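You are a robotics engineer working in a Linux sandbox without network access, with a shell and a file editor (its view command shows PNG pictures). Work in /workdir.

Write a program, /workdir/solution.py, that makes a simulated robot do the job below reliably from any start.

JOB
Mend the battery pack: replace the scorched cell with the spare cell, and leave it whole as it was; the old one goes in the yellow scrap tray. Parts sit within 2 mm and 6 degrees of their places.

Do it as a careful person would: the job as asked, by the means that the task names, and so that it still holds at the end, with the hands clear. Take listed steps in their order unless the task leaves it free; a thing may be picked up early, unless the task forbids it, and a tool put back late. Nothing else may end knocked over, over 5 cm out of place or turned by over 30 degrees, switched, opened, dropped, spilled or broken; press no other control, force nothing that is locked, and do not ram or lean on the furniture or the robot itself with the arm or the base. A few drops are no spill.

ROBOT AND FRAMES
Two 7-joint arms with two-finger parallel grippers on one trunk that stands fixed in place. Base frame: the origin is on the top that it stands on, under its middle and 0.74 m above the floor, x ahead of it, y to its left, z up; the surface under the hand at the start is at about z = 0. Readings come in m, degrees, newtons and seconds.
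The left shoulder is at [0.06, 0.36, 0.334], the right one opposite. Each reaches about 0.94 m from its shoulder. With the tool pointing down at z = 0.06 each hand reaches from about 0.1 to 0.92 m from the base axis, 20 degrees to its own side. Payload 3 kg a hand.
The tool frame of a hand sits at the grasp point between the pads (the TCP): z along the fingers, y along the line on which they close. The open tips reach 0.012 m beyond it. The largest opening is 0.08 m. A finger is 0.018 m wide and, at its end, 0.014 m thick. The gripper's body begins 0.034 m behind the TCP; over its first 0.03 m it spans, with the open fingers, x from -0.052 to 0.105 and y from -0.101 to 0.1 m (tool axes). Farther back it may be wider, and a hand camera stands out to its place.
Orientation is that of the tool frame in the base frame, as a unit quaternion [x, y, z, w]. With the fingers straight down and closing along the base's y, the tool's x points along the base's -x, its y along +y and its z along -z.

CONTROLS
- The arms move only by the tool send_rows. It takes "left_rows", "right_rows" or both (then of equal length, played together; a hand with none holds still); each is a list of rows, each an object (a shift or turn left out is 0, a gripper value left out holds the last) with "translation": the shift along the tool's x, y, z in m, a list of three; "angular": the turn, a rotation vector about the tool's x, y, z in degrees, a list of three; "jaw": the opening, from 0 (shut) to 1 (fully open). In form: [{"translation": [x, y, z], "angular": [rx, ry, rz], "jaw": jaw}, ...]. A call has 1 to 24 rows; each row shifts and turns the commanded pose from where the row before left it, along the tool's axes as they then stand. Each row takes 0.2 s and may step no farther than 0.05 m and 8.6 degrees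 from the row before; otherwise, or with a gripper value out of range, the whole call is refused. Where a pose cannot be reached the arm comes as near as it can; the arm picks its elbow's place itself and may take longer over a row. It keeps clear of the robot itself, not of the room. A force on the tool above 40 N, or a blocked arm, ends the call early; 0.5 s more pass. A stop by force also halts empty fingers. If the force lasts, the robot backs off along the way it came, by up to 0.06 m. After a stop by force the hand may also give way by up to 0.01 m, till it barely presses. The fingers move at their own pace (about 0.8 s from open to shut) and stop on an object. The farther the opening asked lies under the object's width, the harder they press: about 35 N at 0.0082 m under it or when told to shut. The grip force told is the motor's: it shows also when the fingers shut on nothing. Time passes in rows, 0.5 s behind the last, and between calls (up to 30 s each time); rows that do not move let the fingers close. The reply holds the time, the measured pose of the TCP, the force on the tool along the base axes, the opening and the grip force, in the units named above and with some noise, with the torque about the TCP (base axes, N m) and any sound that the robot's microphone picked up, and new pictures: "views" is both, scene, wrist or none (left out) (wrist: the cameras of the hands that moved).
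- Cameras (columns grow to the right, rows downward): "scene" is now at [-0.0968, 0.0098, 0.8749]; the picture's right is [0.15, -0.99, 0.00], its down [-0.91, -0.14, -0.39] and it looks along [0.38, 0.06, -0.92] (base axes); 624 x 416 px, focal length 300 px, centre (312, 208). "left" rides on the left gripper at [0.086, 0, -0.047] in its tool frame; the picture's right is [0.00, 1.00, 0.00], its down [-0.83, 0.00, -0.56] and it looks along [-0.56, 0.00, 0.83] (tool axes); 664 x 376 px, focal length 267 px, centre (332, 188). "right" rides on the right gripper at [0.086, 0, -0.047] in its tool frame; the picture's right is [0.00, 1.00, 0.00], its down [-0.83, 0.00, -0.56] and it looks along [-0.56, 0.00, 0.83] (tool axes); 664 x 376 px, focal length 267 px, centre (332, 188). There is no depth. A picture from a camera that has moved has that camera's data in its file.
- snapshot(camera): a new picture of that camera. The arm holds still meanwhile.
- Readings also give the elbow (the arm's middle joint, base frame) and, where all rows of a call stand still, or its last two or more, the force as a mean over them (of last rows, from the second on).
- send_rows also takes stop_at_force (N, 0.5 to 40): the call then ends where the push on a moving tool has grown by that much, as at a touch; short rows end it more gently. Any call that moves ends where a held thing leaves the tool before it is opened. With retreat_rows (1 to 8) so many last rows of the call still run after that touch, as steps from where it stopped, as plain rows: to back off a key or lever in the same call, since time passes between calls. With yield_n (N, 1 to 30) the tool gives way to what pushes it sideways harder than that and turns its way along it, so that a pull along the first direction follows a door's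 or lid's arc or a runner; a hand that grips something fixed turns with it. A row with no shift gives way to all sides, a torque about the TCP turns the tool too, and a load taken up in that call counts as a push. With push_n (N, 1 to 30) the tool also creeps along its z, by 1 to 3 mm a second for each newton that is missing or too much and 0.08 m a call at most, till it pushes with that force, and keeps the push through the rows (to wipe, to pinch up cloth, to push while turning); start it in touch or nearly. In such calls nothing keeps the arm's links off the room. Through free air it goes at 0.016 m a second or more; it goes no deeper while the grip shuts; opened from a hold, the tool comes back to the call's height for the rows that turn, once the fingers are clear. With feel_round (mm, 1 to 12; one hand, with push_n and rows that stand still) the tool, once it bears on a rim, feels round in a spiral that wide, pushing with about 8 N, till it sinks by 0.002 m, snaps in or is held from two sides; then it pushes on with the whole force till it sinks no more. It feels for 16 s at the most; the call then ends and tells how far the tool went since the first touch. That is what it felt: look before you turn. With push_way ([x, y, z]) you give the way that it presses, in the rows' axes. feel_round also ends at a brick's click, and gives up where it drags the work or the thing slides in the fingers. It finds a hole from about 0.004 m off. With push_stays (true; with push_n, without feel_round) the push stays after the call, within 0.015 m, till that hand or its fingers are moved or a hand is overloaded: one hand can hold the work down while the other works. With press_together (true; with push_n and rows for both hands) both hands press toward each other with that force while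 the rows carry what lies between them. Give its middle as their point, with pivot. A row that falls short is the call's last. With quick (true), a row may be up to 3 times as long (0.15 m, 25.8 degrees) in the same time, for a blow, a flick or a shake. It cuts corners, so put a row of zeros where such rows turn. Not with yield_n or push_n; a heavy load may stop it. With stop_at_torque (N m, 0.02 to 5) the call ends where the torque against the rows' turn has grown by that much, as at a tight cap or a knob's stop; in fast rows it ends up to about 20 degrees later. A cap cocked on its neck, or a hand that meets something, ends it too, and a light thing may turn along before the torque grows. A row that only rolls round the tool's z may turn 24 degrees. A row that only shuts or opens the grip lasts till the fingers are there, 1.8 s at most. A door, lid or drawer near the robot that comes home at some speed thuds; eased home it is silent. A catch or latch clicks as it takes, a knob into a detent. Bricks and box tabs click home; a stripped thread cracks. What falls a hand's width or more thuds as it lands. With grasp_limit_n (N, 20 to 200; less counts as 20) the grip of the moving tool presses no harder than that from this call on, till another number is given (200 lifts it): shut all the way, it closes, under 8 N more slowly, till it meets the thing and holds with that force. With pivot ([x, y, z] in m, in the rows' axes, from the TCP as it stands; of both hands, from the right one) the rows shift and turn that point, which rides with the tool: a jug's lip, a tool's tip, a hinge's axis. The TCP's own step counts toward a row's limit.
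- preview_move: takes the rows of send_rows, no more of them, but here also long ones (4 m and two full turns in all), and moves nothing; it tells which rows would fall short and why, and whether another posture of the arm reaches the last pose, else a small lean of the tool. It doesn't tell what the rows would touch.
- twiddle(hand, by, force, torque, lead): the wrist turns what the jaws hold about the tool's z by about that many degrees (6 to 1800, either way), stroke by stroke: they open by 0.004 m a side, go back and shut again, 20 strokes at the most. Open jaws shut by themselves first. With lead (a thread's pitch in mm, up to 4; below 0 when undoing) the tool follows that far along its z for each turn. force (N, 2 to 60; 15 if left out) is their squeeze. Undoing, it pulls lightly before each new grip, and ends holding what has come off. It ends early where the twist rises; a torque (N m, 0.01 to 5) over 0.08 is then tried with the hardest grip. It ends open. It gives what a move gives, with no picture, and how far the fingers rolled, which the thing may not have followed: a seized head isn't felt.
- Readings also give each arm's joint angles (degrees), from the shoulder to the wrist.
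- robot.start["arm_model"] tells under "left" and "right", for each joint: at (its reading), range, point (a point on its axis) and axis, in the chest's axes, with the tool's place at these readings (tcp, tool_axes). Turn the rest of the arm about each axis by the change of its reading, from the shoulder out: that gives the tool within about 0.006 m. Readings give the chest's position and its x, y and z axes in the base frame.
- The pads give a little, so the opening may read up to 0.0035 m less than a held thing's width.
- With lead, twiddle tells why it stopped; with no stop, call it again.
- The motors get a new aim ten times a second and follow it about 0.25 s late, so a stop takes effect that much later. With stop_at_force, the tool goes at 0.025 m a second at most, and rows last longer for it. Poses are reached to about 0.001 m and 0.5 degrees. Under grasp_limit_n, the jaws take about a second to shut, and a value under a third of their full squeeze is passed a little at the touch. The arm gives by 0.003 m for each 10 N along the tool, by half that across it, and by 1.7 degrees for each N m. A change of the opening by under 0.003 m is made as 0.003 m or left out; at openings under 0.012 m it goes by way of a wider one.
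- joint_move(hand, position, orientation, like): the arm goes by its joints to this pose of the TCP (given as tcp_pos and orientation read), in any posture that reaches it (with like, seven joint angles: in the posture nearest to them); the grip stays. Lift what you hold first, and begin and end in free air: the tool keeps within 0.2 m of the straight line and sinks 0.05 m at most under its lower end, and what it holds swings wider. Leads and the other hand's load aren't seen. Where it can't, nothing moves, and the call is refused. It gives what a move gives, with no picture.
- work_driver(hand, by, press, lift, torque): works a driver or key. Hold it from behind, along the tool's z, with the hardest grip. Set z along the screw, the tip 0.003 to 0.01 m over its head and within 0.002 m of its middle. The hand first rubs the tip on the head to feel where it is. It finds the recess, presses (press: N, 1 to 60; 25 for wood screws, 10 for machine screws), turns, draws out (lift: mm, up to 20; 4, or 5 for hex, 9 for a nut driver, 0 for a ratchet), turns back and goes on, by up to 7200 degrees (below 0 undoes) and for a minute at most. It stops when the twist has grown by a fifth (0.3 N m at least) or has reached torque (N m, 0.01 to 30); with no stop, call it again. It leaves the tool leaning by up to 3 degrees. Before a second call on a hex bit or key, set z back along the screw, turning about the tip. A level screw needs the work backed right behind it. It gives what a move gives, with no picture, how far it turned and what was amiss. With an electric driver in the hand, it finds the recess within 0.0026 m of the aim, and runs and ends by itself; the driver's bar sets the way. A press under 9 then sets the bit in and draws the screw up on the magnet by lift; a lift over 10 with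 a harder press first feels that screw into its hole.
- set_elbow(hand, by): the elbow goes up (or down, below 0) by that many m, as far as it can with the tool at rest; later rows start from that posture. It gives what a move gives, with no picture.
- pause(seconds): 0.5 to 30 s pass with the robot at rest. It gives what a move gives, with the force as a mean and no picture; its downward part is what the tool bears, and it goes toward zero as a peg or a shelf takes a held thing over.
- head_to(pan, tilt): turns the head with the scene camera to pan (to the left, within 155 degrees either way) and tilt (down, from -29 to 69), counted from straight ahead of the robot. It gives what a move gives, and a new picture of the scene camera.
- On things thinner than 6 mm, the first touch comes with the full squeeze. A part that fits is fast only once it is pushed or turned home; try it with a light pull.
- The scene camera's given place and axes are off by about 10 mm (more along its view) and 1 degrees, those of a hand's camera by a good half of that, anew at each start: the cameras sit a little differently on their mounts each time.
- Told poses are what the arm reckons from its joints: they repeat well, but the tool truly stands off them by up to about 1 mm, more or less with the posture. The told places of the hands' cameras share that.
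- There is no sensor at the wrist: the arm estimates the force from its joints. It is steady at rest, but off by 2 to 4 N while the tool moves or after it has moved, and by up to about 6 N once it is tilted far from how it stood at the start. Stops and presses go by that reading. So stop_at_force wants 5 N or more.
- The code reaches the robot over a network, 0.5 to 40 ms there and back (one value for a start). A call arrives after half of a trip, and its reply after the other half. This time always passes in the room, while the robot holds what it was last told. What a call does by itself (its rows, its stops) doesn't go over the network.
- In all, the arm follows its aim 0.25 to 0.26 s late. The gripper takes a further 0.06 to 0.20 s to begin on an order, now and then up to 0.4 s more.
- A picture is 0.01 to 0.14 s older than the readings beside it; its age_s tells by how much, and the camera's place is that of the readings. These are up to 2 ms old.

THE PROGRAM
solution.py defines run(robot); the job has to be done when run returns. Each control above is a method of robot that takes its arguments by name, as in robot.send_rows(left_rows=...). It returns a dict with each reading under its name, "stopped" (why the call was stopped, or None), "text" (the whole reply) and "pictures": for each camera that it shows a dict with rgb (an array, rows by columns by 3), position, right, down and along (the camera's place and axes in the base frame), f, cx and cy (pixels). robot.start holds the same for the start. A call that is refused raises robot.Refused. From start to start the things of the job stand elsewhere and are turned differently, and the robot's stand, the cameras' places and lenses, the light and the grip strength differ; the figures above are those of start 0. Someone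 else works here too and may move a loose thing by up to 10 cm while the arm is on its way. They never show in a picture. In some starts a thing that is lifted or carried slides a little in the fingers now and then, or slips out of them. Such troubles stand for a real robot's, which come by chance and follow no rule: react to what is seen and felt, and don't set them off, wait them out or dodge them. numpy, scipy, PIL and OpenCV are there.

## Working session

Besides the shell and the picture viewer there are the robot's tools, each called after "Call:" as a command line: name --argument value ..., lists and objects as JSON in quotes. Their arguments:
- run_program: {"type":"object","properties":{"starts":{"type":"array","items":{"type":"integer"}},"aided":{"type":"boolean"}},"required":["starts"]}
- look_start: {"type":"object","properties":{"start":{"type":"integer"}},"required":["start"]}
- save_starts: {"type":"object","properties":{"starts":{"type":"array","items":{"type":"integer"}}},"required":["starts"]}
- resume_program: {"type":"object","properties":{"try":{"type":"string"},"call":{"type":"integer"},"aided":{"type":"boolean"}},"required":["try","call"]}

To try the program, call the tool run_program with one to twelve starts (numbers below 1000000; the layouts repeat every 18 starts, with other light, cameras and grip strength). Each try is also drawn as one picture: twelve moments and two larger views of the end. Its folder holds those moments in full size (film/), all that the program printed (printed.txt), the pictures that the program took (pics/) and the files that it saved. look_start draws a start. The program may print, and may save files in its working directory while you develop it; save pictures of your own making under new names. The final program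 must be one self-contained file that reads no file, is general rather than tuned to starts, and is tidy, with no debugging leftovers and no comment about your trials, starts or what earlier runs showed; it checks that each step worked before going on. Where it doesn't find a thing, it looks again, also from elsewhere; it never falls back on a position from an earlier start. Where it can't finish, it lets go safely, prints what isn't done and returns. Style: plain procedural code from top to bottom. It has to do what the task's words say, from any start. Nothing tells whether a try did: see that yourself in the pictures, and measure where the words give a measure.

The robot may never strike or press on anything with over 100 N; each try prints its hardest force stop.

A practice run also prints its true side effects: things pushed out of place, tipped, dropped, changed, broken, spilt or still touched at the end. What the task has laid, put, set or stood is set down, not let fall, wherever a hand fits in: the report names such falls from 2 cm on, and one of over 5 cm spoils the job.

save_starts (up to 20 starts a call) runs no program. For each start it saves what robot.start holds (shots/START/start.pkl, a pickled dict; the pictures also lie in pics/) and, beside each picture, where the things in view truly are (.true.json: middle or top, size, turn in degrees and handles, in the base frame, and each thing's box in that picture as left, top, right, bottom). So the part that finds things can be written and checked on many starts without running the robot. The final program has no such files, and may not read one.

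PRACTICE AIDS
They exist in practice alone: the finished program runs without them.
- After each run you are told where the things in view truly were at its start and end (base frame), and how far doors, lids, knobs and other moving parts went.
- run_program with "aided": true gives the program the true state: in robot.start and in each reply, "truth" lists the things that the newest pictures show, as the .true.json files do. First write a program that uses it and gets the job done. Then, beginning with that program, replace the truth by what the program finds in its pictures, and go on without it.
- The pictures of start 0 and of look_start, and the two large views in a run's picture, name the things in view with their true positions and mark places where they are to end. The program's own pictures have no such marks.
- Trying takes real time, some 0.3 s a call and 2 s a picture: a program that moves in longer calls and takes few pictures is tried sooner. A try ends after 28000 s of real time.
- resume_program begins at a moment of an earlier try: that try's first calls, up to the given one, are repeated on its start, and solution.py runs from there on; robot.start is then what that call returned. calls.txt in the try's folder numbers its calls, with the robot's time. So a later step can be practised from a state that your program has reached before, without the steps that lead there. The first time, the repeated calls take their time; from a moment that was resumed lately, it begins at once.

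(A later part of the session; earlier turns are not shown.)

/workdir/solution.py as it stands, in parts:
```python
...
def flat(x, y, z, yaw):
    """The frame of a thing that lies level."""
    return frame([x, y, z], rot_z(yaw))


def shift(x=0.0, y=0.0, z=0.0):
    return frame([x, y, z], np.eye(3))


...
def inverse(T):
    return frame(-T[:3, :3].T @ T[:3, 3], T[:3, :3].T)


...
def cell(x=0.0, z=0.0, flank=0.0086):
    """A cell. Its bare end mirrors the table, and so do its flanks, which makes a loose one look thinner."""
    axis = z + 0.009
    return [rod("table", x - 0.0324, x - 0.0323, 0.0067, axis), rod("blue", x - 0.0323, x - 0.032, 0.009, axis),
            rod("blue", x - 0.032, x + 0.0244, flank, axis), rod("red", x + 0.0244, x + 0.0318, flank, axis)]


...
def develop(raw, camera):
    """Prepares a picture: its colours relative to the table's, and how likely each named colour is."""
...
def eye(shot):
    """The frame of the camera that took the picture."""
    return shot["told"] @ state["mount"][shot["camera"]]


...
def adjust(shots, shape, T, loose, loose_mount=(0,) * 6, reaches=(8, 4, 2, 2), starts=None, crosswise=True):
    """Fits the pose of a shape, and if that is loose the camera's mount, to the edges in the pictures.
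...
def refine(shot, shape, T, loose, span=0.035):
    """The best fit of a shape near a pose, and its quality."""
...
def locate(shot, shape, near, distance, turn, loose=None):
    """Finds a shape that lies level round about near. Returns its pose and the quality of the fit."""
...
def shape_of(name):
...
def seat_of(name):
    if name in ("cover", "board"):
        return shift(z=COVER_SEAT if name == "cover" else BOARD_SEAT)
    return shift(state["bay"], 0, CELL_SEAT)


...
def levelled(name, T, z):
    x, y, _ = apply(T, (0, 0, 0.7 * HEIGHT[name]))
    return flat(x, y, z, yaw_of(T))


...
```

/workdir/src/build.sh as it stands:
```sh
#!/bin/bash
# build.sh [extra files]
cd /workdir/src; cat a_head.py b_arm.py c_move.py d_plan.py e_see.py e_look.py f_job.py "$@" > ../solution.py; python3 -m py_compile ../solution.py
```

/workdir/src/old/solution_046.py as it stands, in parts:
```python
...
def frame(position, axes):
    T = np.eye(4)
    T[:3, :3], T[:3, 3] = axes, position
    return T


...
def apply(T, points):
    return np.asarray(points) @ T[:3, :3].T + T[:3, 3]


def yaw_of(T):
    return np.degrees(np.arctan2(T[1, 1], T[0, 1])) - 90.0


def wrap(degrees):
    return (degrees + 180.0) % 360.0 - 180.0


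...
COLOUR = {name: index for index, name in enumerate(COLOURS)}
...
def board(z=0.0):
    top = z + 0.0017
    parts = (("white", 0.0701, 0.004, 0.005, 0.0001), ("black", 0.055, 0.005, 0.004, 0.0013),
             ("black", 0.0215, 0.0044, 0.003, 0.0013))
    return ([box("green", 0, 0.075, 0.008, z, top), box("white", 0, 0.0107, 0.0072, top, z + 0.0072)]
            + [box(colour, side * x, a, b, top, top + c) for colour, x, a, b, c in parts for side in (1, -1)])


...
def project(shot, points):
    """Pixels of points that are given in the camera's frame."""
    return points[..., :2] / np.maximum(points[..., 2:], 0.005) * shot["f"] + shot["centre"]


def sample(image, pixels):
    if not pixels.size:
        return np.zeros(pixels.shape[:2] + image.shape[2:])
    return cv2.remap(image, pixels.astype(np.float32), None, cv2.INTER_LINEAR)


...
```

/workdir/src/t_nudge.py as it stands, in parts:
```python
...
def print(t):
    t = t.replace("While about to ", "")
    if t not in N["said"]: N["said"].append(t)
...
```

```bash
cd /workdir/src; ./build.sh; md5sum ../solution.py; cat > t_seat.py <<'EOF'
import sys, json, glob, re
sys.path.insert(0, "/workdir/src/old")
import numpy as np
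from PIL import Image
import solution_046 as S
def load(f):
    d = json.load(open(f[:-4] + ".json")); d["rgb"] = np.array(Image.open(f).convert("RGB"))
    return S.develop(d, "left" if "left" in f else "right")
run, x, y, yaw = sys.argv[1], *map(float, sys.argv[2:5])
pics = [f for f in sorted(glob.glob(run + "/pics/*.png")) if "/000_" not in f]
st = S.state
st.update(mount={h: np.eye(4) for h in S.HANDS}, calibrated=set(), inside={n: S.seat_of(n) for n in ("cover", "board")}, bay=0.0, at={})
for hand in S.HANDS:
    shots, poses = [], []
    for f in [f for f in pics[1:11] if hand in f]:
        s = load(f); p, q = S.locate(s, S.shape_of("pack"), S.flat(x, y, 0, yaw), 0.03, 10)
        if q > 0.45: shots.append(s); poses.append(p)
    pack, q = S.adjust(shots, S.shape_of("pack"), S.levelled("pack", poses[-1], 0), (0.02, 0.02, 0, 0, 0, 0.05), S.MOUNT, (3, 3, 2), poses)
    st["calibrated"].add(hand); print(hand, round(q, 2))
for f in pics:
    if int(f.split("/")[-1][:3]) not in map(int, sys.argv[5:]): continue
    s = load(f)
    st["inside"] = {}
    P, q = S.locate(s, S.shape_of("pack"), pack, 0.03, 10)
    out = []
    for bay in S.BAYS:
        c, k = S.refine(dict(s, ground="black"), S.cell(flank=0.009), P @ S.shift(bay, 0, S.CELL_SEAT), S.SEATED, 0.01)
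        out.append("%.2f (%.2f)" % ((S.inverse(P) @ c)[0, 3] * 1000 - bay * 1000, k))
    print(f[-13:], round(q, 2), out)
EOF
python3 t_seat.py ../runs/047_start1034 0.292 0.027 -93 195 198 200 207
python3 -c "
from PIL import Image
im=Image.open('/workdir/runs/047_start1034/pics/195_right.png'); im.resize((1328,752),Image.LANCZOS).save('/tmp/v.png')"
```

```text
ec310c3172e1edab0290058a33bbad33  ../solution.py
left 0.93
right 0.92
195_right.png 0.92 ['-0.02 (1.00)', '1.02 (0.76)', '-0.40 (0.64)']
198_right.png 0.6 ['-0.02 (0.61)', '-5.55 (0.24)', '3.66 (0.12)']
200_right.png 0.61 ['-0.12 (0.43)', '-5.85 (0.12)', '7.92 (0.11)']
207_right.png 0.47 ['-0.17 (0.51)', '1.47 (0.25)', '5.47 (0.04)']
```

View /tmp/v.png

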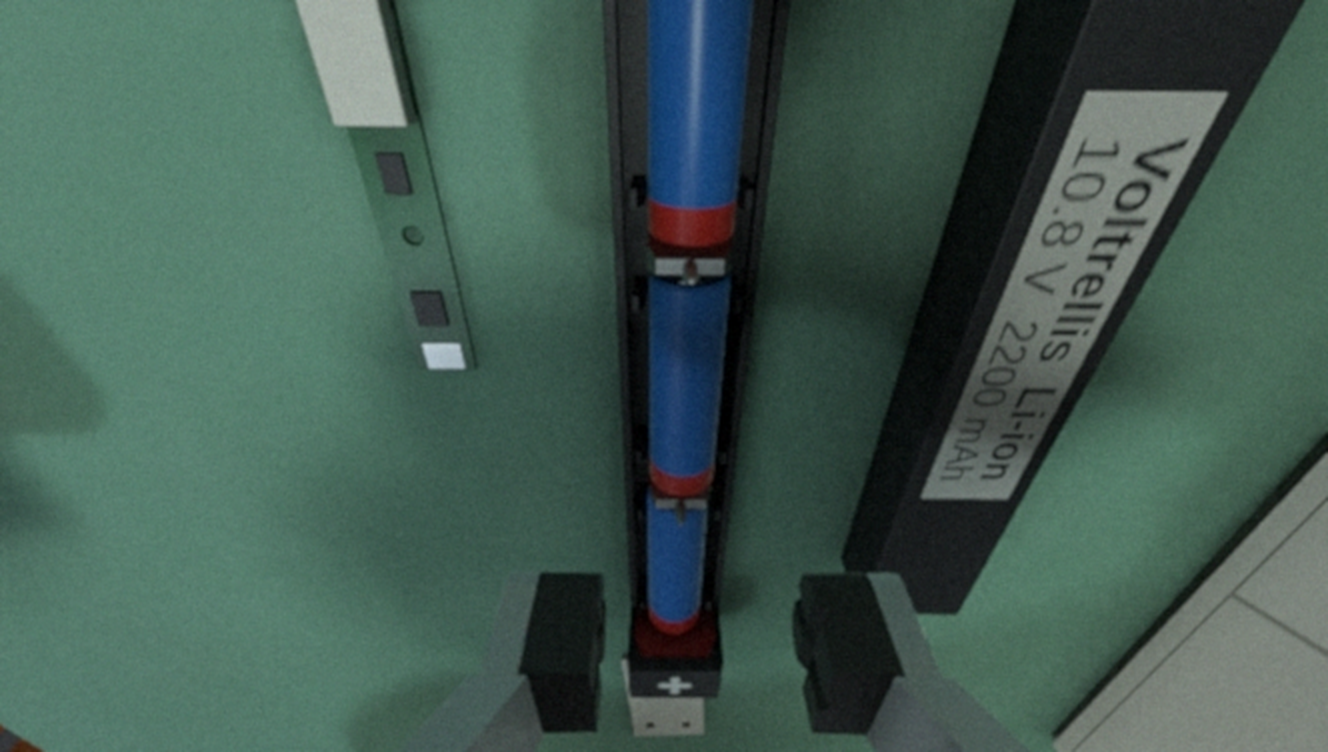

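Call:
run_program --starts '[1036,1037,1038,1039,1040,1041,1042,1043,1044,1045,1046,1047]' --aided false

```text
start 1036: the program ran to its end; ended at 341 s after 205 calls; force stops 0; side effects: none; picture: runs/050_start1036/film.png
truly, at the start (base frame, m): battery pack shell middle [0.144, 0.029, 0.016], turned -108.0 degrees; spare cell middle [0.301, 0.091, 0.009], turned -134.0 degrees; pack cover middle [0.144, 0.029, 0.02], turned -108.0 degrees; scrap top [0.311, -0.064, 0.004], turned -77.0 degrees; leaflet middle [0.518, 0.101, 0.133], turned -90.0 degrees; yellow scrap tray middle [0.311, -0.064, 0.013], turned -77.0 degrees; spare cell rest middle [0.278, -0.215, 0.003], turned -90.0 degrees
truly, at the end (base frame, m): battery pack shell middle [0.144, 0.031, 0.016], turned -119.0 degrees; lithium cell middle [0.177, 0.095, 0.012], turned -119.0 degrees; spare cell middle [0.144, 0.032, 0.012], turned -119.0 degrees; lithium cell middle [0.109, -0.032, 0.012], turned -119.0 degrees; protection board middle [0.143, 0.032, 0.025], turned -119.0 degrees; pack cover middle [0.144, 0.031, 0.02], turned -118.0 degrees; scorched cell middle [0.307, -0.061, 0.013], turned -77.0 degrees; scrap top [0.311, -0.064, 0.004], turned -77.0 degrees
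The pack is mended.

start 1037: the program ran to its end; ended at 318 s after 204 calls; force stops 0; side effects: none; picture: runs/050_start1037/film.png
truly, at the start (base frame, m): battery pack shell middle [0.171, 0.087, 0.016], turned -115.0 degrees; spare cell middle [0.291, -0.034, 0.009], turned 119.0 degrees; pack cover middle [0.171, 0.087, 0.02], turned -115.0 degrees; scrap top [0.316, 0.196, 0.004], turned -95.0 degrees; leaflet middle [0.602, 0.145, 0.133], turned -85.0 degrees; yellow scrap tray middle [0.316, 0.196, 0.013], turned -95.0 degrees
truly, at the end (base frame, m): battery pack shell middle [0.17, 0.088, 0.016], turned -115.0 degrees; pack cover middle [0.17, 0.088, 0.02], turned -115.0 degrees; scorched cell middle [0.315, 0.198, 0.013], turned -94.0 degrees; scrap top [0.316, 0.196, 0.004], turned -95.0 degrees
The pack is mended.

start 1038: the program ran to its end; ended at 321 s after 210 calls; force stops 0; side effects: none; picture: runs/050_start1038/film.png
truly, at the start (base frame, m): battery pack shell middle [0.277, 0.078, 0.016], turned -113.0 degrees; pack cover middle [0.277, 0.078, 0.02], turned -113.0 degrees; scrap top [0.312, 0.337, 0.004], turned -73.0 degrees; leaflet middle [0.515, 0.217, 0.133], turned -94.0 degrees; yellow scrap tray middle [0.312, 0.337, 0.013], turned -73.0 degrees
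truly, at the end (base frame, m): battery pack shell middle [0.277, 0.076, 0.016], turned -113.0 degrees; pack cover middle [0.277, 0.076, 0.02], turned -113.0 degrees; scorched cell middle [0.313, 0.335, 0.013], turned -70.0 degrees; scrap top [0.312, 0.337, 0.004], turned -73.0 degrees; leaflet middle [0.515, 0.217, 0.133], turned -94.0 degrees
While about to put the scorched cell in the tray: the scorched is not in the right hand.
The pack is mended.

start 1039: the program ran to its end; ended at 330 s after 200 calls; force stops 0; side effects: none; picture: runs/050_start1039/film.png
truly, at the start (base frame, m): battery pack shell middle [0.201, 0.1, 0.016], turned -102.0 degrees; spare cell middle [0.181, -0.101, 0.009], turned 155.0 degrees; pack cover middle [0.201, 0.1, 0.02], turned -102.0 degrees; scrap top [0.382, 0.089, 0.004], turned 146.0 degrees; leaflet middle [0.616, 0.066, 0.133], turned -92.0 degrees; yellow scrap tray middle [0.382, 0.089, 0.013], turned 146.0 degrees
truly, at the end (base frame, m): battery pack shell middle [0.229, 0.097, 0.016], turned -102.0 degrees; spare cell middle [0.23, 0.098, 0.012], turned -102.0 degrees; pack cover middle [0.229, 0.097, 0.02], turned -102.0 degrees; scorched cell middle [0.382, 0.089, 0.013], turned -35.0 degrees; scrap top [0.382, 0.089, 0.004], turned 146.0 degrees
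The pack is mended.

start 1040: the program ran to its end; ended at 339 s after 211 calls; force stops 0; side effects: none; picture: runs/050_start1040/film.png
truly, at the start (base frame, m): battery pack shell middle [0.177, 0.094, 0.016], turned -94.0 degrees; spare cell middle [0.312, 0.16, 0.009], turned 164.0 degrees; pack cover middle [0.177, 0.094, 0.02], turned -94.0 degrees; scrap top [0.231, 0.347, 0.004], turned -85.0 degrees; leaflet middle [0.522, 0.143, 0.133], turned -74.0 degrees; yellow scrap tray middle [0.231, 0.347, 0.013], turned -85.0 degrees
truly, at the end (base frame, m): battery pack shell middle [0.177, 0.095, 0.016], turned -94.0 degrees; pack cover middle [0.177, 0.095, 0.02], turned -94.0 degrees; scorched cell middle [0.241, 0.327, 0.013], turned 11.0 degrees; scrap top [0.232, 0.347, 0.004], turned -84.0 degrees
The pack is mended.

start 1041: the program ran to its end; ended at 315 s after 199 calls; force stops 0; side effects: none; picture: runs/050_start1041/film.png
truly, at the start (base frame, m): battery pack shell middle [0.339, -0.033, 0.016], turned -101.0 degrees; spare cell middle [0.228, -0.008, 0.009], turned 113.0 degrees; pack cover middle [0.339, -0.033, 0.02], turned -101.0 degrees; scrap top [0.193, 0.176, 0.004], turned -85.0 degrees; leaflet middle [0.514, -0.013, 0.133], turned -90.0 degrees
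truly, at the end (base frame, m): battery pack shell middle [0.31, -0.038, 0.016], turned -81.0 degrees; lithium cell middle [0.3, 0.033, 0.012], turned -81.0 degrees; spare cell middle [0.311, -0.037, 0.012], turned -81.0 degrees; lithium cell middle [0.322, -0.109, 0.012], turned -81.0 degrees; protection board middle [0.31, -0.038, 0.025], turned -81.0 degrees; pack cover middle [0.31, -0.038, 0.02], turned -81.0 degrees; scorched cell middle [0.196, 0.177, 0.013], turned -85.0 degrees; scrap top [0.193, 0.176, 0.004], turned -85.0 degrees
The pack is mended.

start 1042: the program ran to its end; ended at 271 s after 182 calls; force stops 0; side effects: none; picture: runs/050_start1042/film.png
truly, at the start (base frame, m): battery pack shell middle [0.295, -0.022, 0.016], turned -109.0 degrees; spare cell middle [0.157, -0.13, 0.009], turned -138.0 degrees; pack cover middle [0.295, -0.022, 0.02], turned -109.0 degrees; scrap top [0.173, 0.261, 0.004], turned -76.0 degrees; leaflet middle [0.518, 0.083, 0.133], turned -94.0 degrees; spare cell rest middle [0.228, -0.215, 0.003], turned -90.0 degrees; yellow scrap tray middle [0.173, 0.261, 0.013], turned -76.0 degrees
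truly, at the end (base frame, m): battery pack shell middle [0.295, -0.025, 0.016], turned -110.0 degrees; pack cover middle [0.295, -0.025, 0.02], turned -110.0 degrees; scorched cell middle [0.177, 0.242, 0.013], turned -49.0 degrees; scrap top [0.173, 0.261, 0.004], turned -76.0 degrees
The pack is mended.

start 1043: the program ran to its end; ended at 288 s after 185 calls; force stops 0; side effects: none; picture: runs/050_start1043/film.png
truly, at the start (base frame, m): battery pack shell middle [0.308, 0.036, 0.016], turned -155.0 degrees; spare cell middle [0.198, -0.192, 0.009], turned -163.0 degrees; pack cover middle [0.308, 0.036, 0.02], turned -155.0 degrees; scrap top [0.34, 0.252, 0.004], turned -69.0 degrees; leaflet middle [0.582, 0.15, 0.133], turned -82.0 degrees; yellow scrap tray middle [0.34, 0.252, 0.013], turned -69.0 degrees; spare cell rest middle [0.278, -0.115, 0.003], turned -90.0 degrees
truly, at the end (base frame, m): battery pack shell middle [0.306, 0.035, 0.016], turned -155.0 degrees; pack cover middle [0.306, 0.035, 0.02], turned -155.0 degrees; scorched cell middle [0.345, 0.252, 0.013], turned -70.0 degrees; scrap top [0.34, 0.252, 0.004], turned -69.0 degrees
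While about to snap the cover on: the cover could not be lifted (stopped in row 6 (left hand): the held thing left the tool; the commanded pose is now the measured one).
The pack is mended.

start 1044: the program ran to its end; ended at 260 s after 173 calls; force stops 0; side effects: none; picture: runs/050_start1044/film.png
truly, at the start (base frame, m): battery pack shell middle [0.283, 0.005, 0.016], turned -53.0 degrees; spare cell middle [0.214, -0.267, 0.009], turned 174.0 degrees; pack cover middle [0.283, 0.005, 0.02], turned -53.0 degrees; scrap top [0.285, 0.25, 0.004], turned -52.0 degrees; leaflet middle [0.532, 0.058, 0.133], turned -91.0 degrees; spare cell rest middle [0.278, -0.165, 0.003], turned -90.0 degrees; yellow scrap tray middle [0.285, 0.25, 0.013], turned -52.0 degrees
truly, at the end (base frame, m): battery pack shell middle [0.286, 0.002, 0.016], turned -53.0 degrees; pack cover middle [0.286, 0.002, 0.02], turned -53.0 degrees; scorched cell middle [0.279, 0.249, 0.013], turned 125.0 degrees; scrap top [0.285, 0.25, 0.004], turned -52.0 degrees
The pack is mended.

start 1045: the program ran to its end; ended at 270 s after 176 calls; force stops 0; side effects: none; picture: runs/050_start1045/film.png
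truly, at the start (base frame, m): battery pack shell middle [0.266, -0.022, 0.016], turned -131.0 degrees; spare cell middle [0.227, -0.298, 0.009], turned -157.0 degrees; pack cover middle [0.266, -0.022, 0.02], turned -131.0 degrees; scrap top [0.223, 0.217, 0.004], turned -106.0 degrees; leaflet middle [0.51, -0.051, 0.133], turned -95.0 degrees; spare cell rest middle [0.278, -0.215, 0.003], turned -90.0 degrees
truly, at the end (base frame, m): battery pack shell middle [0.264, -0.024, 0.016], turned -131.0 degrees; pack cover middle [0.264, -0.024, 0.02], turned -131.0 degrees; scorched cell middle [0.22, 0.207, 0.013], turned -18.0 degrees; scrap top [0.223, 0.217, 0.004], turned -106.0 degrees
The pack is mended.

start 1046: the program ran to its end; ended at 275 s after 172 calls; force stops 0; side effects: none; picture: runs/050_start1046/film.png
truly, at the start (base frame, m): battery pack shell middle [0.246, 0.094, 0.016], turned -128.0 degrees; spare cell middle [0.228, -0.081, 0.009], turned -92.0 degrees; pack cover middle [0.246, 0.094, 0.02], turned -128.0 degrees; scrap top [0.238, 0.299, 0.004], turned -78.0 degrees; leaflet middle [0.516, 0.156, 0.133], turned -80.0 degrees; spare cell rest middle [0.278, -0.115, 0.003], turned -90.0 degrees; yellow scrap tray middle [0.238, 0.299, 0.013], turned -78.0 degrees
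truly, at the end (base frame, m): battery pack shell middle [0.241, 0.094, 0.016], turned -128.0 degrees; pack cover middle [0.241, 0.094, 0.02], turned -128.0 degrees; scorched cell middle [0.245, 0.279, 0.013], turned 11.0 degrees; scrap top [0.238, 0.299, 0.004], turned -78.0 degrees
The pack is mended.

start 1047: the program ran to its end; ended at 394 s after 240 calls; force stops 0; side effects: none; picture: runs/050_start1047/film.png
truly, at the start (base frame, m): battery pack shell middle [0.18, 0.144, 0.016], turned -82.0 degrees; spare cell middle [0.197, -0.076, 0.009], turned 177.0 degrees; pack cover middle [0.18, 0.144, 0.02], turned -82.0 degrees; scrap top [0.346, 0.118, 0.004], turned -163.0 degrees; leaflet middle [0.586, 0.096, 0.133], turned -104.0 degrees; yellow scrap tray middle [0.346, 0.118, 0.013], turned -163.0 degrees; spare cell rest middle [0.278, -0.115, 0.003], turned -90.0 degrees
truly, at the end (base frame, m): battery pack shell middle [0.179, 0.144, 0.016], turned -81.0 degrees; spare cell middle [0.178, 0.145, 0.012], turned -81.0 degrees; pack cover middle [0.179, 0.144, 0.02], turned -81.0 degrees; scorched cell middle [0.35, 0.114, 0.013], turned -161.0 degrees; scrap top [0.346, 0.118, 0.004], turned -163.0 degrees
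The pack is mended.
```

Call:
run_program --starts '[1048,1049,1050,1051,1052,1053,1054,1055,1056,1057,1058,1059]' --aided false

```text
start 1048: the program ran to its end; ended at 339 s after 213 calls; force stops 0; side effects: none; picture: runs/051_start1048/film.png
truly, at the start (base frame, m): battery pack shell middle [0.278, 0.081, 0.016], turned -96.0 degrees; spare cell middle [0.165, -0.091, 0.009], turned 15.0 degrees; pack cover middle [0.278, 0.081, 0.02], turned -96.0 degrees; scrap top [0.209, 0.307, 0.004], turned -97.0 degrees; leaflet middle [0.514, 0.077, 0.133], turned -93.0 degrees; yellow scrap tray middle [0.209, 0.307, 0.013], turned -97.0 degrees
truly, at the end (base frame, m): battery pack shell middle [0.278, 0.081, 0.016], turned -96.0 degrees; pack cover middle [0.278, 0.081, 0.02], turned -96.0 degrees; scorched cell middle [0.209, 0.286, 0.013], turned -6.0 degrees; scrap top [0.209, 0.307, 0.004], turned -97.0 degrees
While about to put the spare cell in: the left arm did not get through (stopped (left hand): the held thing left the tool; the commanded pose is now the measured one).
The pack is mended.

start 1049: the program ran to its end; ended at 307 s after 201 calls; force stops 0; side effects: none; picture: runs/051_start1049/film.png
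truly, at the start (base frame, m): battery pack shell middle [0.197, 0.001, 0.016], turned -111.0 degrees; spare cell middle [0.162, -0.201, 0.009], turned -158.0 degrees; pack cover middle [0.197, 0.001, 0.02], turned -111.0 degrees; scrap top [0.314, 0.262, 0.004], turned -92.0 degrees; leaflet middle [0.587, -0.042, 0.133], turned -78.0 degrees; yellow scrap tray middle [0.314, 0.262, 0.013], turned -92.0 degrees; spare cell rest middle [0.278, -0.215, 0.003], turned -90.0 degrees
truly, at the end (base frame, m): battery pack shell middle [0.197, 0.001, 0.016], turned -111.0 degrees; lithium cell middle [0.222, 0.069, 0.012], turned -111.0 degrees; spare cell middle [0.196, 0.001, 0.012], turned -111.0 degrees; lithium cell middle [0.17, -0.065, 0.012], turned -111.0 degrees; protection board middle [0.197, 0.001, 0.025], turned -111.0 degrees; pack cover middle [0.197, 0.001, 0.02], turned -111.0 degrees; scorched cell middle [0.301, 0.264, 0.013], turned -92.0 degrees; scrap top [0.314, 0.262, 0.004], turned -92.0 degrees
The pack is mended.

start 1050: the program ran to its end; ended at 268 s after 183 calls; force stops 0; side effects: none; picture: runs/051_start1050/film.png
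truly, at the start (base frame, m): battery pack shell middle [0.284, -0.033, 0.016], turned -123.0 degrees; spare cell middle [0.218, -0.346, 0.009], turned -172.0 degrees; pack cover middle [0.284, -0.033, 0.02], turned -123.0 degrees; scrap top [0.349, 0.178, 0.004], turned -90.0 degrees; leaflet middle [0.583, -0.075, 0.133], turned -87.0 degrees; yellow scrap tray middle [0.349, 0.178, 0.013], turned -90.0 degrees; spare cell rest middle [0.191, -0.236, 0.003], turned -72.0 degrees
truly, at the end (base frame, m): battery pack shell middle [0.286, -0.038, 0.016], turned -123.0 degrees; pack cover middle [0.286, -0.038, 0.02], turned -123.0 degrees; scorched cell middle [0.35, 0.177, 0.013], turned -90.0 degrees; scrap top [0.349, 0.178, 0.004], turned -90.0 degrees
The pack is mended.

start 1051: the program ran to its end; ended at 302 s after 185 calls; force stops 0; side effects: none; picture: runs/051_start1051/film.png
truly, at the start (base frame, m): battery pack shell middle [0.356, 0.074, 0.016], turned -100.0 degrees; spare cell middle [0.358, -0.133, 0.009], turned -23.0 degrees; pack cover middle [0.356, 0.074, 0.02], turned -100.0 degrees; leaflet middle [0.573, -0.062, 0.133], turned -100.0 degrees; yellow scrap tray middle [0.234, 0.138, 0.013], turned -119.0 degrees
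truly, at the end (base frame, m): battery pack shell middle [0.356, 0.077, 0.016], turned -99.0 degrees; pack cover middle [0.356, 0.077, 0.02], turned -99.0 degrees; scorched cell middle [0.231, 0.14, 0.013], turned -119.0 degrees; scrap top [0.234, 0.138, 0.004], turned -119.0 degrees
While about to snap the cover on: the cover has moved.
The pack is mended.

start 1052: the program ran to its end; ended at 282 s after 181 calls; force stops 0; side effects: none; picture: runs/051_start1052/film.png
truly, at the start (base frame, m): battery pack shell middle [0.292, 0.027, 0.016], turned -93.0 degrees; spare cell middle [0.142, 0.034, 0.009], turned 176.0 degrees; pack cover middle [0.292, 0.027, 0.02], turned -93.0 degrees; scrap top [0.386, 0.305, 0.004], turned -52.0 degrees; leaflet middle [0.582, -0.013, 0.133], turned -92.0 degrees; yellow scrap tray middle [0.386, 0.305, 0.013], turned -52.0 degrees
truly, at the end (base frame, m): battery pack shell middle [0.29, 0.025, 0.016], turned -93.0 degrees; lithium cell middle [0.295, 0.097, 0.012], turned -93.0 degrees; lithium cell middle [0.286, -0.047, 0.012], turned -93.0 degrees; protection board middle [0.291, 0.025, 0.025], turned -93.0 degrees; pack cover middle [0.29, 0.025, 0.02], turned -93.0 degrees; scorched cell middle [0.382, 0.303, 0.013], turned -53.0 degrees; scrap top [0.386, 0.305, 0.004], turned -52.0 degrees
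While about to put the spare cell in: the spare has moved.
The pack is mended.

start 1053: the program ran to its end; ended at 351 s after 214 calls; force stops 1, the hardest at 40 N; side effects: none; picture: runs/051_start1053/film.png
truly, at the start (base frame, m): battery pack shell middle [0.343, 0.071, 0.016], turned -102.0 degrees; spare cell middle [0.195, -0.075, 0.009], turned 122.0 degrees; pack cover middle [0.343, 0.071, 0.02], turned -102.0 degrees; scrap top [0.287, 0.31, 0.004], turned -87.0 degrees; leaflet middle [0.522, 0.1, 0.133], turned -94.0 degrees; yellow scrap tray middle [0.287, 0.31, 0.013], turned -87.0 degrees; spare cell rest middle [0.278, -0.165, 0.003], turned -90.0 degrees
truly, at the end (base frame, m): battery pack shell middle [0.319, 0.078, 0.016], turned -102.0 degrees; lithium cell middle [0.334, 0.148, 0.012], turned -102.0 degrees; spare cell middle [0.319, 0.077, 0.012], turned -102.0 degrees; lithium cell middle [0.304, 0.007, 0.012], turned -102.0 degrees; protection board middle [0.319, 0.078, 0.025], turned -102.0 degrees; pack cover middle [0.319, 0.078, 0.02], turned -102.0 degrees; scorched cell middle [0.287, 0.288, 0.013], turned -88.0 degrees; scrap top [0.287, 0.31, 0.004], turned -87.0 degrees
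The pack is mended.

start 1054: the program ran to its end; ended at 336 s after 204 calls; force stops 0; side effects: none; picture: runs/051_start1054/film.png
truly, at the start (base frame, m): battery pack shell middle [0.144, 0.029, 0.016], turned -108.0 degrees; spare cell middle [0.301, 0.091, 0.009], turned -134.0 degrees; pack cover middle [0.144, 0.029, 0.02], turned -108.0 degrees; scrap top [0.311, -0.064, 0.004], turned -77.0 degrees; leaflet middle [0.518, 0.101, 0.133], turned -90.0 degrees; yellow scrap tray middle [0.311, -0.064, 0.013], turned -77.0 degrees; spare cell rest middle [0.278, -0.215, 0.003], turned -90.0 degrees
truly, at the end (base frame, m): battery pack shell middle [0.152, 0.055, 0.016], turned -108.0 degrees; pack cover middle [0.152, 0.055, 0.02], turned -108.0 degrees; scorched cell middle [0.309, -0.059, 0.013], turned -79.0 degrees; scrap top [0.311, -0.064, 0.004], turned -77.0 degrees
The pack is mended.

start 1055: the program ran to its end; ended at 347 s after 213 calls; force stops 0; side effects: none; picture: runs/051_start1055/film.png
truly, at the start (base frame, m): battery pack shell middle [0.171, 0.087, 0.016], turned -115.0 degrees; spare cell middle [0.291, -0.034, 0.009], turned 119.0 degrees; pack cover middle [0.171, 0.087, 0.02], turned -115.0 degrees; scrap top [0.316, 0.196, 0.004], turned -95.0 degrees; leaflet middle [0.602, 0.145, 0.133], turned -85.0 degrees; yellow scrap tray middle [0.316, 0.196, 0.013], turned -95.0 degrees
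truly, at the end (base frame, m): battery pack shell middle [0.169, 0.086, 0.016], turned -115.0 degrees; pack cover middle [0.169, 0.086, 0.02], turned -115.0 degrees; scorched cell middle [0.314, 0.196, 0.013], turned -95.0 degrees; scrap top [0.316, 0.196, 0.004], turned -95.0 degrees
The pack is mended.

start 1056: the program ran to its end; ended at 287 s after 186 calls; force stops 0; side effects: none; picture: runs/051_start1056/film.png
truly, at the start (base frame, m): battery pack shell middle [0.277, 0.078, 0.016], turned -113.0 degrees; spare cell middle [0.207, -0.212, 0.009], turned -153.0 degrees; pack cover middle [0.277, 0.078, 0.02], turned -113.0 degrees; scrap top [0.312, 0.337, 0.004], turned -73.0 degrees; leaflet middle [0.515, 0.217, 0.133], turned -94.0 degrees; yellow scrap tray middle [0.312, 0.337, 0.013], turned -73.0 degrees; spare cell rest middle [0.278, -0.115, 0.003], turned -90.0 degrees
truly, at the end (base frame, m): battery pack shell middle [0.275, 0.077, 0.016], turned -113.0 degrees; pack cover middle [0.275, 0.077, 0.02], turned -113.0 degrees; scorched cell middle [0.315, 0.343, 0.013], turned 107.0 degrees; scrap top [0.312, 0.337, 0.004], turned -73.0 degrees; leaflet middle [0.515, 0.217, 0.133], turned -94.0 degrees
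The pack is mended.

start 1057: the program ran to its end; ended at 352 s after 200 calls; force stops 0; side effects: none; picture: runs/051_start1057/film.png
truly, at the start (base frame, m): battery pack shell middle [0.201, 0.1, 0.016], turned -102.0 degrees; spare cell middle [0.181, -0.101, 0.009], turned 155.0 degrees; pack cover middle [0.201, 0.1, 0.02], turned -102.0 degrees; scrap top [0.382, 0.089, 0.004], turned 146.0 degrees; leaflet middle [0.616, 0.066, 0.133], turned -92.0 degrees; yellow scrap tray middle [0.382, 0.089, 0.013], turned 146.0 degrees; spare cell rest middle [0.278, -0.115, 0.003], turned -90.0 degrees
truly, at the end (base frame, m): battery pack shell middle [0.231, 0.1, 0.016], turned -102.0 degrees; spare cell middle [0.23, 0.1, 0.012], turned -102.0 degrees; protection board middle [0.231, 0.1, 0.025], turned -103.0 degrees; pack cover middle [0.231, 0.1, 0.02], turned -103.0 degrees; scorched cell middle [0.383, 0.091, 0.013], turned -35.0 degrees; scrap top [0.382, 0.089, 0.004], turned 146.0 degrees
The pack is mended.

start 1058: the program ran to its end; ended at 319 s after 210 calls; force stops 0; side effects: none; picture: runs/051_start1058/film.png
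truly, at the start (base frame, m): battery pack shell middle [0.177, 0.094, 0.016], turned -94.0 degrees; spare cell middle [0.312, 0.16, 0.009], turned 164.0 degrees; pack cover middle [0.177, 0.094, 0.02], turned -94.0 degrees; scrap top [0.231, 0.347, 0.004], turned -85.0 degrees; leaflet middle [0.522, 0.143, 0.133], turned -74.0 degrees; yellow scrap tray middle [0.231, 0.347, 0.013], turned -85.0 degrees
truly, at the end (base frame, m): battery pack shell middle [0.177, 0.095, 0.016], turned -94.0 degrees; pack cover middle [0.177, 0.095, 0.02], turned -94.0 degrees; scorched cell middle [0.24, 0.327, 0.013], turned 11.0 degrees; scrap top [0.232, 0.347, 0.004], turned -84.0 degrees
The pack is mended.

start 1059: the program ran to its end; ended at 312 s after 199 calls; force stops 0; side effects: none; picture: runs/051_start1059/film.png
truly, at the start (base frame, m): battery pack shell middle [0.339, -0.033, 0.016], turned -101.0 degrees; spare cell middle [0.228, -0.008, 0.009], turned 113.0 degrees; pack cover middle [0.339, -0.033, 0.02], turned -101.0 degrees; scrap top [0.193, 0.176, 0.004], turned -85.0 degrees; leaflet middle [0.514, -0.013, 0.133], turned -90.0 degrees; spare cell rest middle [0.228, -0.115, 0.003], turned -90.0 degrees; yellow scrap tray middle [0.193, 0.176, 0.013], turned -85.0 degrees
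truly, at the end (base frame, m): battery pack shell middle [0.311, -0.036, 0.016], turned -81.0 degrees; lithium cell middle [0.3, 0.036, 0.012], turned -81.0 degrees; spare cell middle [0.311, -0.036, 0.012], turned -81.0 degrees; lithium cell middle [0.322, -0.106, 0.012], turned -81.0 degrees; protection board middle [0.311, -0.036, 0.025], turned -81.0 degrees; pack cover middle [0.311, -0.036, 0.02], turned -81.0 degrees; scorched cell middle [0.19, 0.176, 0.013], turned -86.0 degrees; scrap top [0.193, 0.176, 0.004], turned -85.0 degrees
The pack is mended.
```

```bash
cd /workdir/src; nproc; cat > t_seat2.py <<'EOF'
import os
os.environ["OMP_NUM_THREADS"] = os.environ["OPENBLAS_NUM_THREADS"] = "1"
import sys, json, glob
sys.path.insert(0, "/workdir/src/old")
import numpy as np
from PIL import Image
from multiprocessing import Pool
import solution_046 as S
def load(f):
    d = json.load(open(f[:-4] + ".json")); d["rgb"] = np.array(Image.open(f).convert("RGB"))
    return S.develop(d, "left" if "left" in f else "right")
def tool_of(s):
    a, r, d = s["told"][:3, 2], s["told"][:3, 0], s["told"][:3, 1]
    M = np.array([[0, 1, 0], [-0.83, 0, -0.56], [-0.56, 0, 0.83]]).T
    R = s["told"][:3, :3] @ np.linalg.inv(M)
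    return S.frame(s["told"][:3, 3] - R @ S.CAMERA, R)
def one(run):
    pics = [f for f in sorted(glob.glob(run + "/pics/*.png")) if "/000_" not in f]
    calls = [l.split() for l in open(run + "/calls.txt")]
    t = [float(c[1]) for c in calls]; snaps = [i for i, c in enumerate(calls) if c[3] == "snapshot"]
    st = S.state
    st.update(mount={h: np.eye(4) for h in S.HANDS}, calibrated=set(), inside={n: S.seat_of(n) for n in ("cover", "board")}, bay=0.0, at={})
    first, _ = S.locate(load(pics[0]), S.shape_of("pack"), S.flat(*S.TABLE_MIDDLE, 0, -90), S.TABLE_HALF, 90)
    for hand in S.HANDS:
        shots, poses = [], []
        for f in [f for f in pics[1:12] if hand in f]:
            s = load(f)
            if s["told"][2, 3] > 0.35: continue
            p, q = S.locate(s, S.shape_of("pack"), first, 0.06, 15)
            if q > 0.45: shots.append(s); poses.append(p)
        S.adjust(shots, S.shape_of("pack"), S.levelled("pack", poses[-1], 0), (0.02, 0.02, 0, 0, 0, 0.05), S.MOUNT, (3, 3, 2), poses)
        st["calibrated"].add(hand)
    cand = [f for f, i in zip(pics, snaps) if all(calls[i - k][3] == "send_rows" for k in (1, 2, 3, 4)) and t[i - 2] - t[i - 3] < 1.06 and t[i] > 130]
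    out = {}
    for f in cand:
        s = load(f); T = tool_of(s)
        for name, inside in (("spare", ["spare"]), ("board", ["spare", "board"])):
            st["inside"] = {n: S.seat_of(n) for n in inside}
            P, q = max((S.locate(s, S.shape_of("pack"), S.flat(*T[:2, 3], 0, S.yaw_of(T) + e), 0.02, 6) for e in (0, 180)), key=lambda r: r[1])
            if q < 0.6: continue
            shape = S.cell(flank=0.009) if name == "spare" else S.board()
            c, k = S.refine(dict(s, ground="black"), shape, P @ S.seat_of(name), S.SEATED, 0.006)
            d = S.inverse(P @ S.seat_of(name)) @ c
            note = ""
            if name == "spare":
                red = [S.sample(s["likely"][..., S.COLOUR["red"]], S.project(s, S.apply(S.inverse(S.eye(s)) @ P, [(x, 0, 0.021)]))[None])[0, 0] for x in (0.0285, -0.0285, -0.0435)]
                note = " red %s" % ("ok" if red[0] > 0.3 and red[1] < 0.2 and red[2] > 0.3 else np.round(red, 1))
            if k + q > out.get(name, (0,))[0]:
                out[name] = (k + q, "%s %.1f mm %.1f° q%.2f%s" % (name, np.hypot(*d[:2, 3]) * 1000, abs(S.wrap(S.yaw_of(d))), k, note))
    return run[-4:] + " " + " | ".join(v[1] for v in out.values())
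runs = sorted(sum((glob.glob("/workdir/runs/%s_*" % b) for b in sys.argv[1:]), []))
with Pool() as p:
    print("\n".join(p.map(one, runs)))
EOF
time timeout 560 python3 t_seat2.py 046 047 050 051; awk '{printf "%s(%.1f)%s ", $1, $2-p, substr($4,1,2); p=$2} END{print ""}' ../runs/051_start1053/calls.txt | cut -d' ' -f58-78
```

```text
2
58(1.1)se 59(2.7)se 60(1.9)se 61(1.1)se 62(2.5)jo 63(1.5)jo 64(0.1)sn 65(1.5)se 66(0.0)sn 67(1.1)se 68(2.5)se 69(1.5)se 70(1.3)se 71(1.7)se 72(1.7)se 73(0.7)se 74(2.4)se 75(2.2)se 76(2.6)jo 77(1.9)jo 78(1.7)se
real	9m20.021s
user	0m0.388s
sys	0m0.107s
```

```bash
cd /workdir/src; pkill -f t_seat2.py; sed -i 's/    print("\\n".join(p.map(one, runs)))/    [print(r, flush=True) for r in p.imap(one, runs[::-1])]/; s/^import solution_046 as S/import solution_046 as S\nS.cv2.setNumThreads(1)/' t_seat2.py; tail -3 t_seat2.py; (nohup python3 t_seat2.py 046 047 050 051 > /tmp/seat.txt 2>&1 &) ; cat > ../solution.py <<'EOF'
def run(robot):
    print(robot.start["stopped"], robot.start["left_force"], robot.start["right_force"])
    print([l for l in robot.start["text"].split("\n") if "heard" in l])
EOF
```

```text
runs = sorted(sum((glob.glob("/workdir/runs/%s_*" % b) for b in sys.argv[1:]), []))
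with Pool() as p:
    [print(r, flush=True) for r in p.imap(one, runs[::-1])]
```

Call:
resume_program --try "046_start1017" --call 72

```text
start 1017: the program ran to its end; ended at 115 s after 0 calls; force stops 1, the hardest at 40 N; side effects: pk shell is still touched; pk cover is still touched; picture: runs/052_start1017/film.png
truly, at the start (base frame, m): battery pack shell middle [0.343, 0.071, 0.016], turned -102.0 degrees; spare cell middle [0.195, -0.075, 0.009], turned 122.0 degrees; pack cover middle [0.343, 0.071, 0.02], turned -102.0 degrees; scrap top [0.287, 0.31, 0.004], turned -87.0 degrees; leaflet middle [0.522, 0.1, 0.133], turned -94.0 degrees; yellow scrap tray middle [0.287, 0.31, 0.013], turned -87.0 degrees
truly, at the end (base frame, m): battery pack shell middle [0.249, 0.079, 0.016], turned -81.0 degrees; spare cell middle [0.195, -0.075, 0.009], turned 122.0 degrees; protection board middle [0.249, 0.079, 0.025], turned -81.0 degrees; pack cover middle [0.249, 0.079, 0.026], turned -81.0 degrees; scrap top [0.287, 0.31, 0.004], turned -87.0 degrees; spare cell rest middle [0.278, -0.165, 0.003], turned -90.0 degrees; yellow scrap tray middle [0.287, 0.31, 0.013], turned -87.0 degrees; leaflet middle [0.522, 0.1, 0.133], turned -94.0 degrees
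None [1.3, -0.6, -0.7] [1.2, 0.3, -0.7]
[]
```

Call:
resume_program --try "051_start1053" --call 73

```text
start 1053: the program ran to its end; ended at 117 s after 0 calls; force stops 1, the hardest at 40 N; side effects: pk shell is still touched; pk cover is still touched; picture: runs/053_start1053/film.png
truly, at the start (base frame, m): battery pack shell middle [0.343, 0.071, 0.016], turned -102.0 degrees; spare cell middle [0.195, -0.075, 0.009], turned 122.0 degrees; pack cover middle [0.343, 0.071, 0.02], turned -102.0 degrees; scrap top [0.287, 0.31, 0.004], turned -87.0 degrees; leaflet middle [0.522, 0.1, 0.133], turned -94.0 degrees; yellow scrap tray middle [0.287, 0.31, 0.013], turned -87.0 degrees; spare cell rest middle [0.278, -0.165, 0.003], turned -90.0 degrees
truly, at the end (base frame, m): battery pack shell middle [0.25, 0.08, 0.016], turned -82.0 degrees; spare cell middle [0.195, -0.075, 0.009], turned 122.0 degrees; pack cover middle [0.25, 0.08, 0.024], turned -81.0 degrees; spare cell rest middle [0.278, -0.165, 0.003], turned -90.0 degrees; yellow scrap tray middle [0.287, 0.31, 0.013], turned -87.0 degrees; leaflet middle [0.522, 0.1, 0.133], turned -94.0 degrees
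None [-0.2, -1.5, -0.7] [0.4, 1.8, 0.9]
[]
```

```bash
cd /workdir/src; ./build.sh; md5sum ../solution.py; cat /tmp/seat.txt
```

```text
ec310c3172e1edab0290058a33bbad33  ../solution.py
1059 spare 0.5 mm 0.0° q0.75 red ok | board 0.1 mm 0.1° q0.82
1058 spare 0.5 mm 0.2° q0.75 red ok | board 0.3 mm 0.2° q0.80
1057 spare 0.5 mm 0.0° q0.73 red ok
1056 spare 0.8 mm 0.0° q0.77 red ok | board 0.2 mm 0.1° q0.83
1055 spare 0.5 mm 0.1° q0.70 red ok | board 0.2 mm 0.0° q0.88
1054 board 0.2 mm 0.2° q0.80
1053 board 0.1 mm 0.1° q0.83
1052 board 0.3 mm 0.1° q0.82
1051 spare 0.7 mm 0.1° q0.81 red ok
1050 spare 0.8 mm 0.4° q0.74 red ok | board 0.1 mm 0.1° q0.83
1049 spare 0.5 mm 0.0° q0.77 red ok
1048 spare 0.9 mm 0.0° q0.79 red ok
1047 spare 0.7 mm 0.0° q0.72 red ok | board 0.2 mm 0.1° q0.79
1046 spare 0.2 mm 0.0° q0.74 red ok | board 0.1 mm 0.1° q0.84
1045 spare 0.5 mm 0.0° q0.73 red ok | board 0.4 mm 0.0° q0.76
1044 spare 0.1 mm 0.0° q0.78 red ok | board 0.0 mm 0.1° q0.73
1043 spare 0.5 mm 0.3° q0.79 red ok | board 0.1 mm 0.1° q0.81
1042 spare 0.5 mm 0.1° q0.74 red ok | board 0.1 mm 0.3° q0.77
```

```bash
cd /workdir/src; cat > ../solution.py <<'EOF'
def run(robot):
    print(robot.start["stopped"], robot.start["left_force"], robot.start["right_force"])
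    print([l for l in robot.start["text"].split("\n") if "heard" in l or "stop" in l])
EOF
```

```text
(no output)
```

Call:
resume_program --try "046_start1017" --call 70

```text
start 1017: the program ran to its end; ended at 114 s after 0 calls; force stops 1, the hardest at 40 N; side effects: pk shell is still touched; pk cover is still touched; picture: runs/054_start1017/film.png
truly, at the start (base frame, m): battery pack shell middle [0.343, 0.071, 0.016], turned -102.0 degrees; spare cell middle [0.195, -0.075, 0.009], turned 122.0 degrees; pack cover middle [0.343, 0.071, 0.02], turned -102.0 degrees; scrap top [0.287, 0.31, 0.004], turned -87.0 degrees; leaflet middle [0.522, 0.1, 0.133], turned -94.0 degrees; yellow scrap tray middle [0.287, 0.31, 0.013], turned -87.0 degrees
truly, at the end (base frame, m): battery pack shell middle [0.249, 0.08, 0.018], turned -81.0 degrees; spare cell middle [0.195, -0.075, 0.009], turned 122.0 degrees; pack cover middle [0.249, 0.08, 0.022], turned -81.0 degrees; scrap top [0.287, 0.31, 0.004], turned -87.0 degrees; spare cell rest middle [0.278, -0.165, 0.003], turned -90.0 degrees; yellow scrap tray middle [0.287, 0.31, 0.013], turned -87.0 degrees; leaflet middle [0.522, 0.1, 0.133], turned -94.0 degrees
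None [2.0, -1.0, -7.1] [1.6, 2.8, 3.8]
['stops so far: 1, the hardest at 40 N']
```

Call:
resume_program --try "051_start1053" --call 71

```text
start 1053: the program ran to its end; ended at 115 s after 0 calls; force stops 1, the hardest at 40 N; side effects: pk shell is still touched; pk cover is still touched; picture: runs/055_start1053/film.png
truly, at the start (base frame, m): battery pack shell middle [0.343, 0.071, 0.016], turned -102.0 degrees; spare cell middle [0.195, -0.075, 0.009], turned 122.0 degrees; pack cover middle [0.343, 0.071, 0.02], turned -102.0 degrees; scrap top [0.287, 0.31, 0.004], turned -87.0 degrees; leaflet middle [0.522, 0.1, 0.133], turned -94.0 degrees; yellow scrap tray middle [0.287, 0.31, 0.013], turned -87.0 degrees; spare cell rest middle [0.278, -0.165, 0.003], turned -90.0 degrees
truly, at the end (base frame, m): battery pack shell middle [0.25, 0.08, 0.017], turned -82.0 degrees; spare cell middle [0.195, -0.075, 0.009], turned 122.0 degrees; pack cover middle [0.25, 0.08, 0.021], turned -82.0 degrees; spare cell rest middle [0.278, -0.165, 0.003], turned -90.0 degrees; yellow scrap tray middle [0.287, 0.31, 0.013], turned -87.0 degrees; leaflet middle [0.522, 0.1, 0.133], turned -94.0 degrees
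None [0.7, -2.5, 0.1] [-1.9, 0.6, 3.2]
['stops so far: 1, the hardest at 40 N']
```

```bash
cd /workdir/src; ./build.sh; md5sum ../solution.py; tail -n +19 /tmp/seat.txt
```

```text
ec310c3172e1edab0290058a33bbad33  ../solution.py
1041 spare 0.8 mm 0.1° q0.76 red ok | board 0.2 mm 0.2° q0.77
1040 spare 0.6 mm 0.0° q0.79 red ok | board 0.2 mm 0.1° q0.77
1039 spare 0.6 mm 0.5° q0.78 red ok | board 0.3 mm 0.1° q0.79
1038 spare 0.4 mm 0.2° q0.74 red ok | board 0.1 mm 0.1° q0.82
1037 spare 0.8 mm 0.1° q0.72 red ok | board 0.2 mm 0.0° q0.79
1036 spare 0.8 mm 0.0° q0.75 red ok | board 0.3 mm 0.2° q0.81
1035 board 0.3 mm 0.1° q0.77
1034 spare 0.8 mm 0.1° q0.75 red ok | board 0.2 mm 0.1° q0.81
1033 spare 0.4 mm 0.1° q0.71 red ok | board 0.2 mm 0.0° q0.79
1032 spare 0.4 mm 0.0° q0.79 red ok
1031 spare 0.3 mm 0.0° q0.83 red ok | board 0.1 mm 0.2° q0.83
1030 spare 0.6 mm 0.0° q0.75 red ok | board 0.2 mm 0.1° q0.85
1029 spare 0.5 mm 0.0° q0.72 red ok | board 0.1 mm 0.2° q0.81
1028 spare 0.4 mm 0.0° q0.77 red ok | board 0.2 mm 0.1° q0.86
1027 spare 0.3 mm 0.3° q0.79 red ok | board 0.2 mm 0.0° q0.84
1026 board 0.1 mm 0.0° q0.76
1025 spare 0.5 mm 0.0° q0.75 red ok | board 0.2 mm 0.0° q0.88
1024 spare 0.7 mm 0.0° q0.84 red ok | board 0.0 mm 0.0° q0.80
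1023 
1022 board 0.1 mm 0.1° q0.79
1021 board 0.1 mm 0.0° q0.81
1020 spare 1.6 mm 0.0° q0.85 red [1. 0. 0.] | board 0.3 mm 0.0° q0.85
1019 spare 0.3 mm 0.3° q0.80 red ok | board 0.2 mm 0.1° q0.89
```

```bash
cd /workdir/src; cat > /tmp/pick.py <<'EOF'
import sys, glob
from PIL import Image
run=sys.argv[1]
pics = [f for f in sorted(glob.glob(run + "/pics/*.png")) if "/000_" not in f]
calls = [l.split() for l in open(run + "/calls.txt")]
t = [float(c[1]) for c in calls]; snaps = [i for i, c in enumerate(calls) if c[3] == "snapshot"]
cand = [(f,i+1) for f, i in zip(pics, snaps) if all(calls[i - k][3] == "send_rows" for k in (1, 2, 3, 4)) and t[i - 2] - t[i - 3] < 1.3 and t[i] > 130]
print([(f[-13:],i) for f,i in cand])
cand=cand[-4:]
im=Image.new("RGB",(1328,752))
for k,(f,_) in enumerate(cand): im.paste(Image.open(f),(664*(k%2),376*(k//2)))
im.save("/tmp/v.png")
EOF
python3 /tmp/pick.py ../runs/046_start1020; ./build.sh z_debug.py
```

```text
[('106_right.png', 85), ('139_right.png', 113), ('/196_left.png', 163), ('217_right.png', 182), ('/231_left.png', 195), ('/249_left.png', 212)]
```

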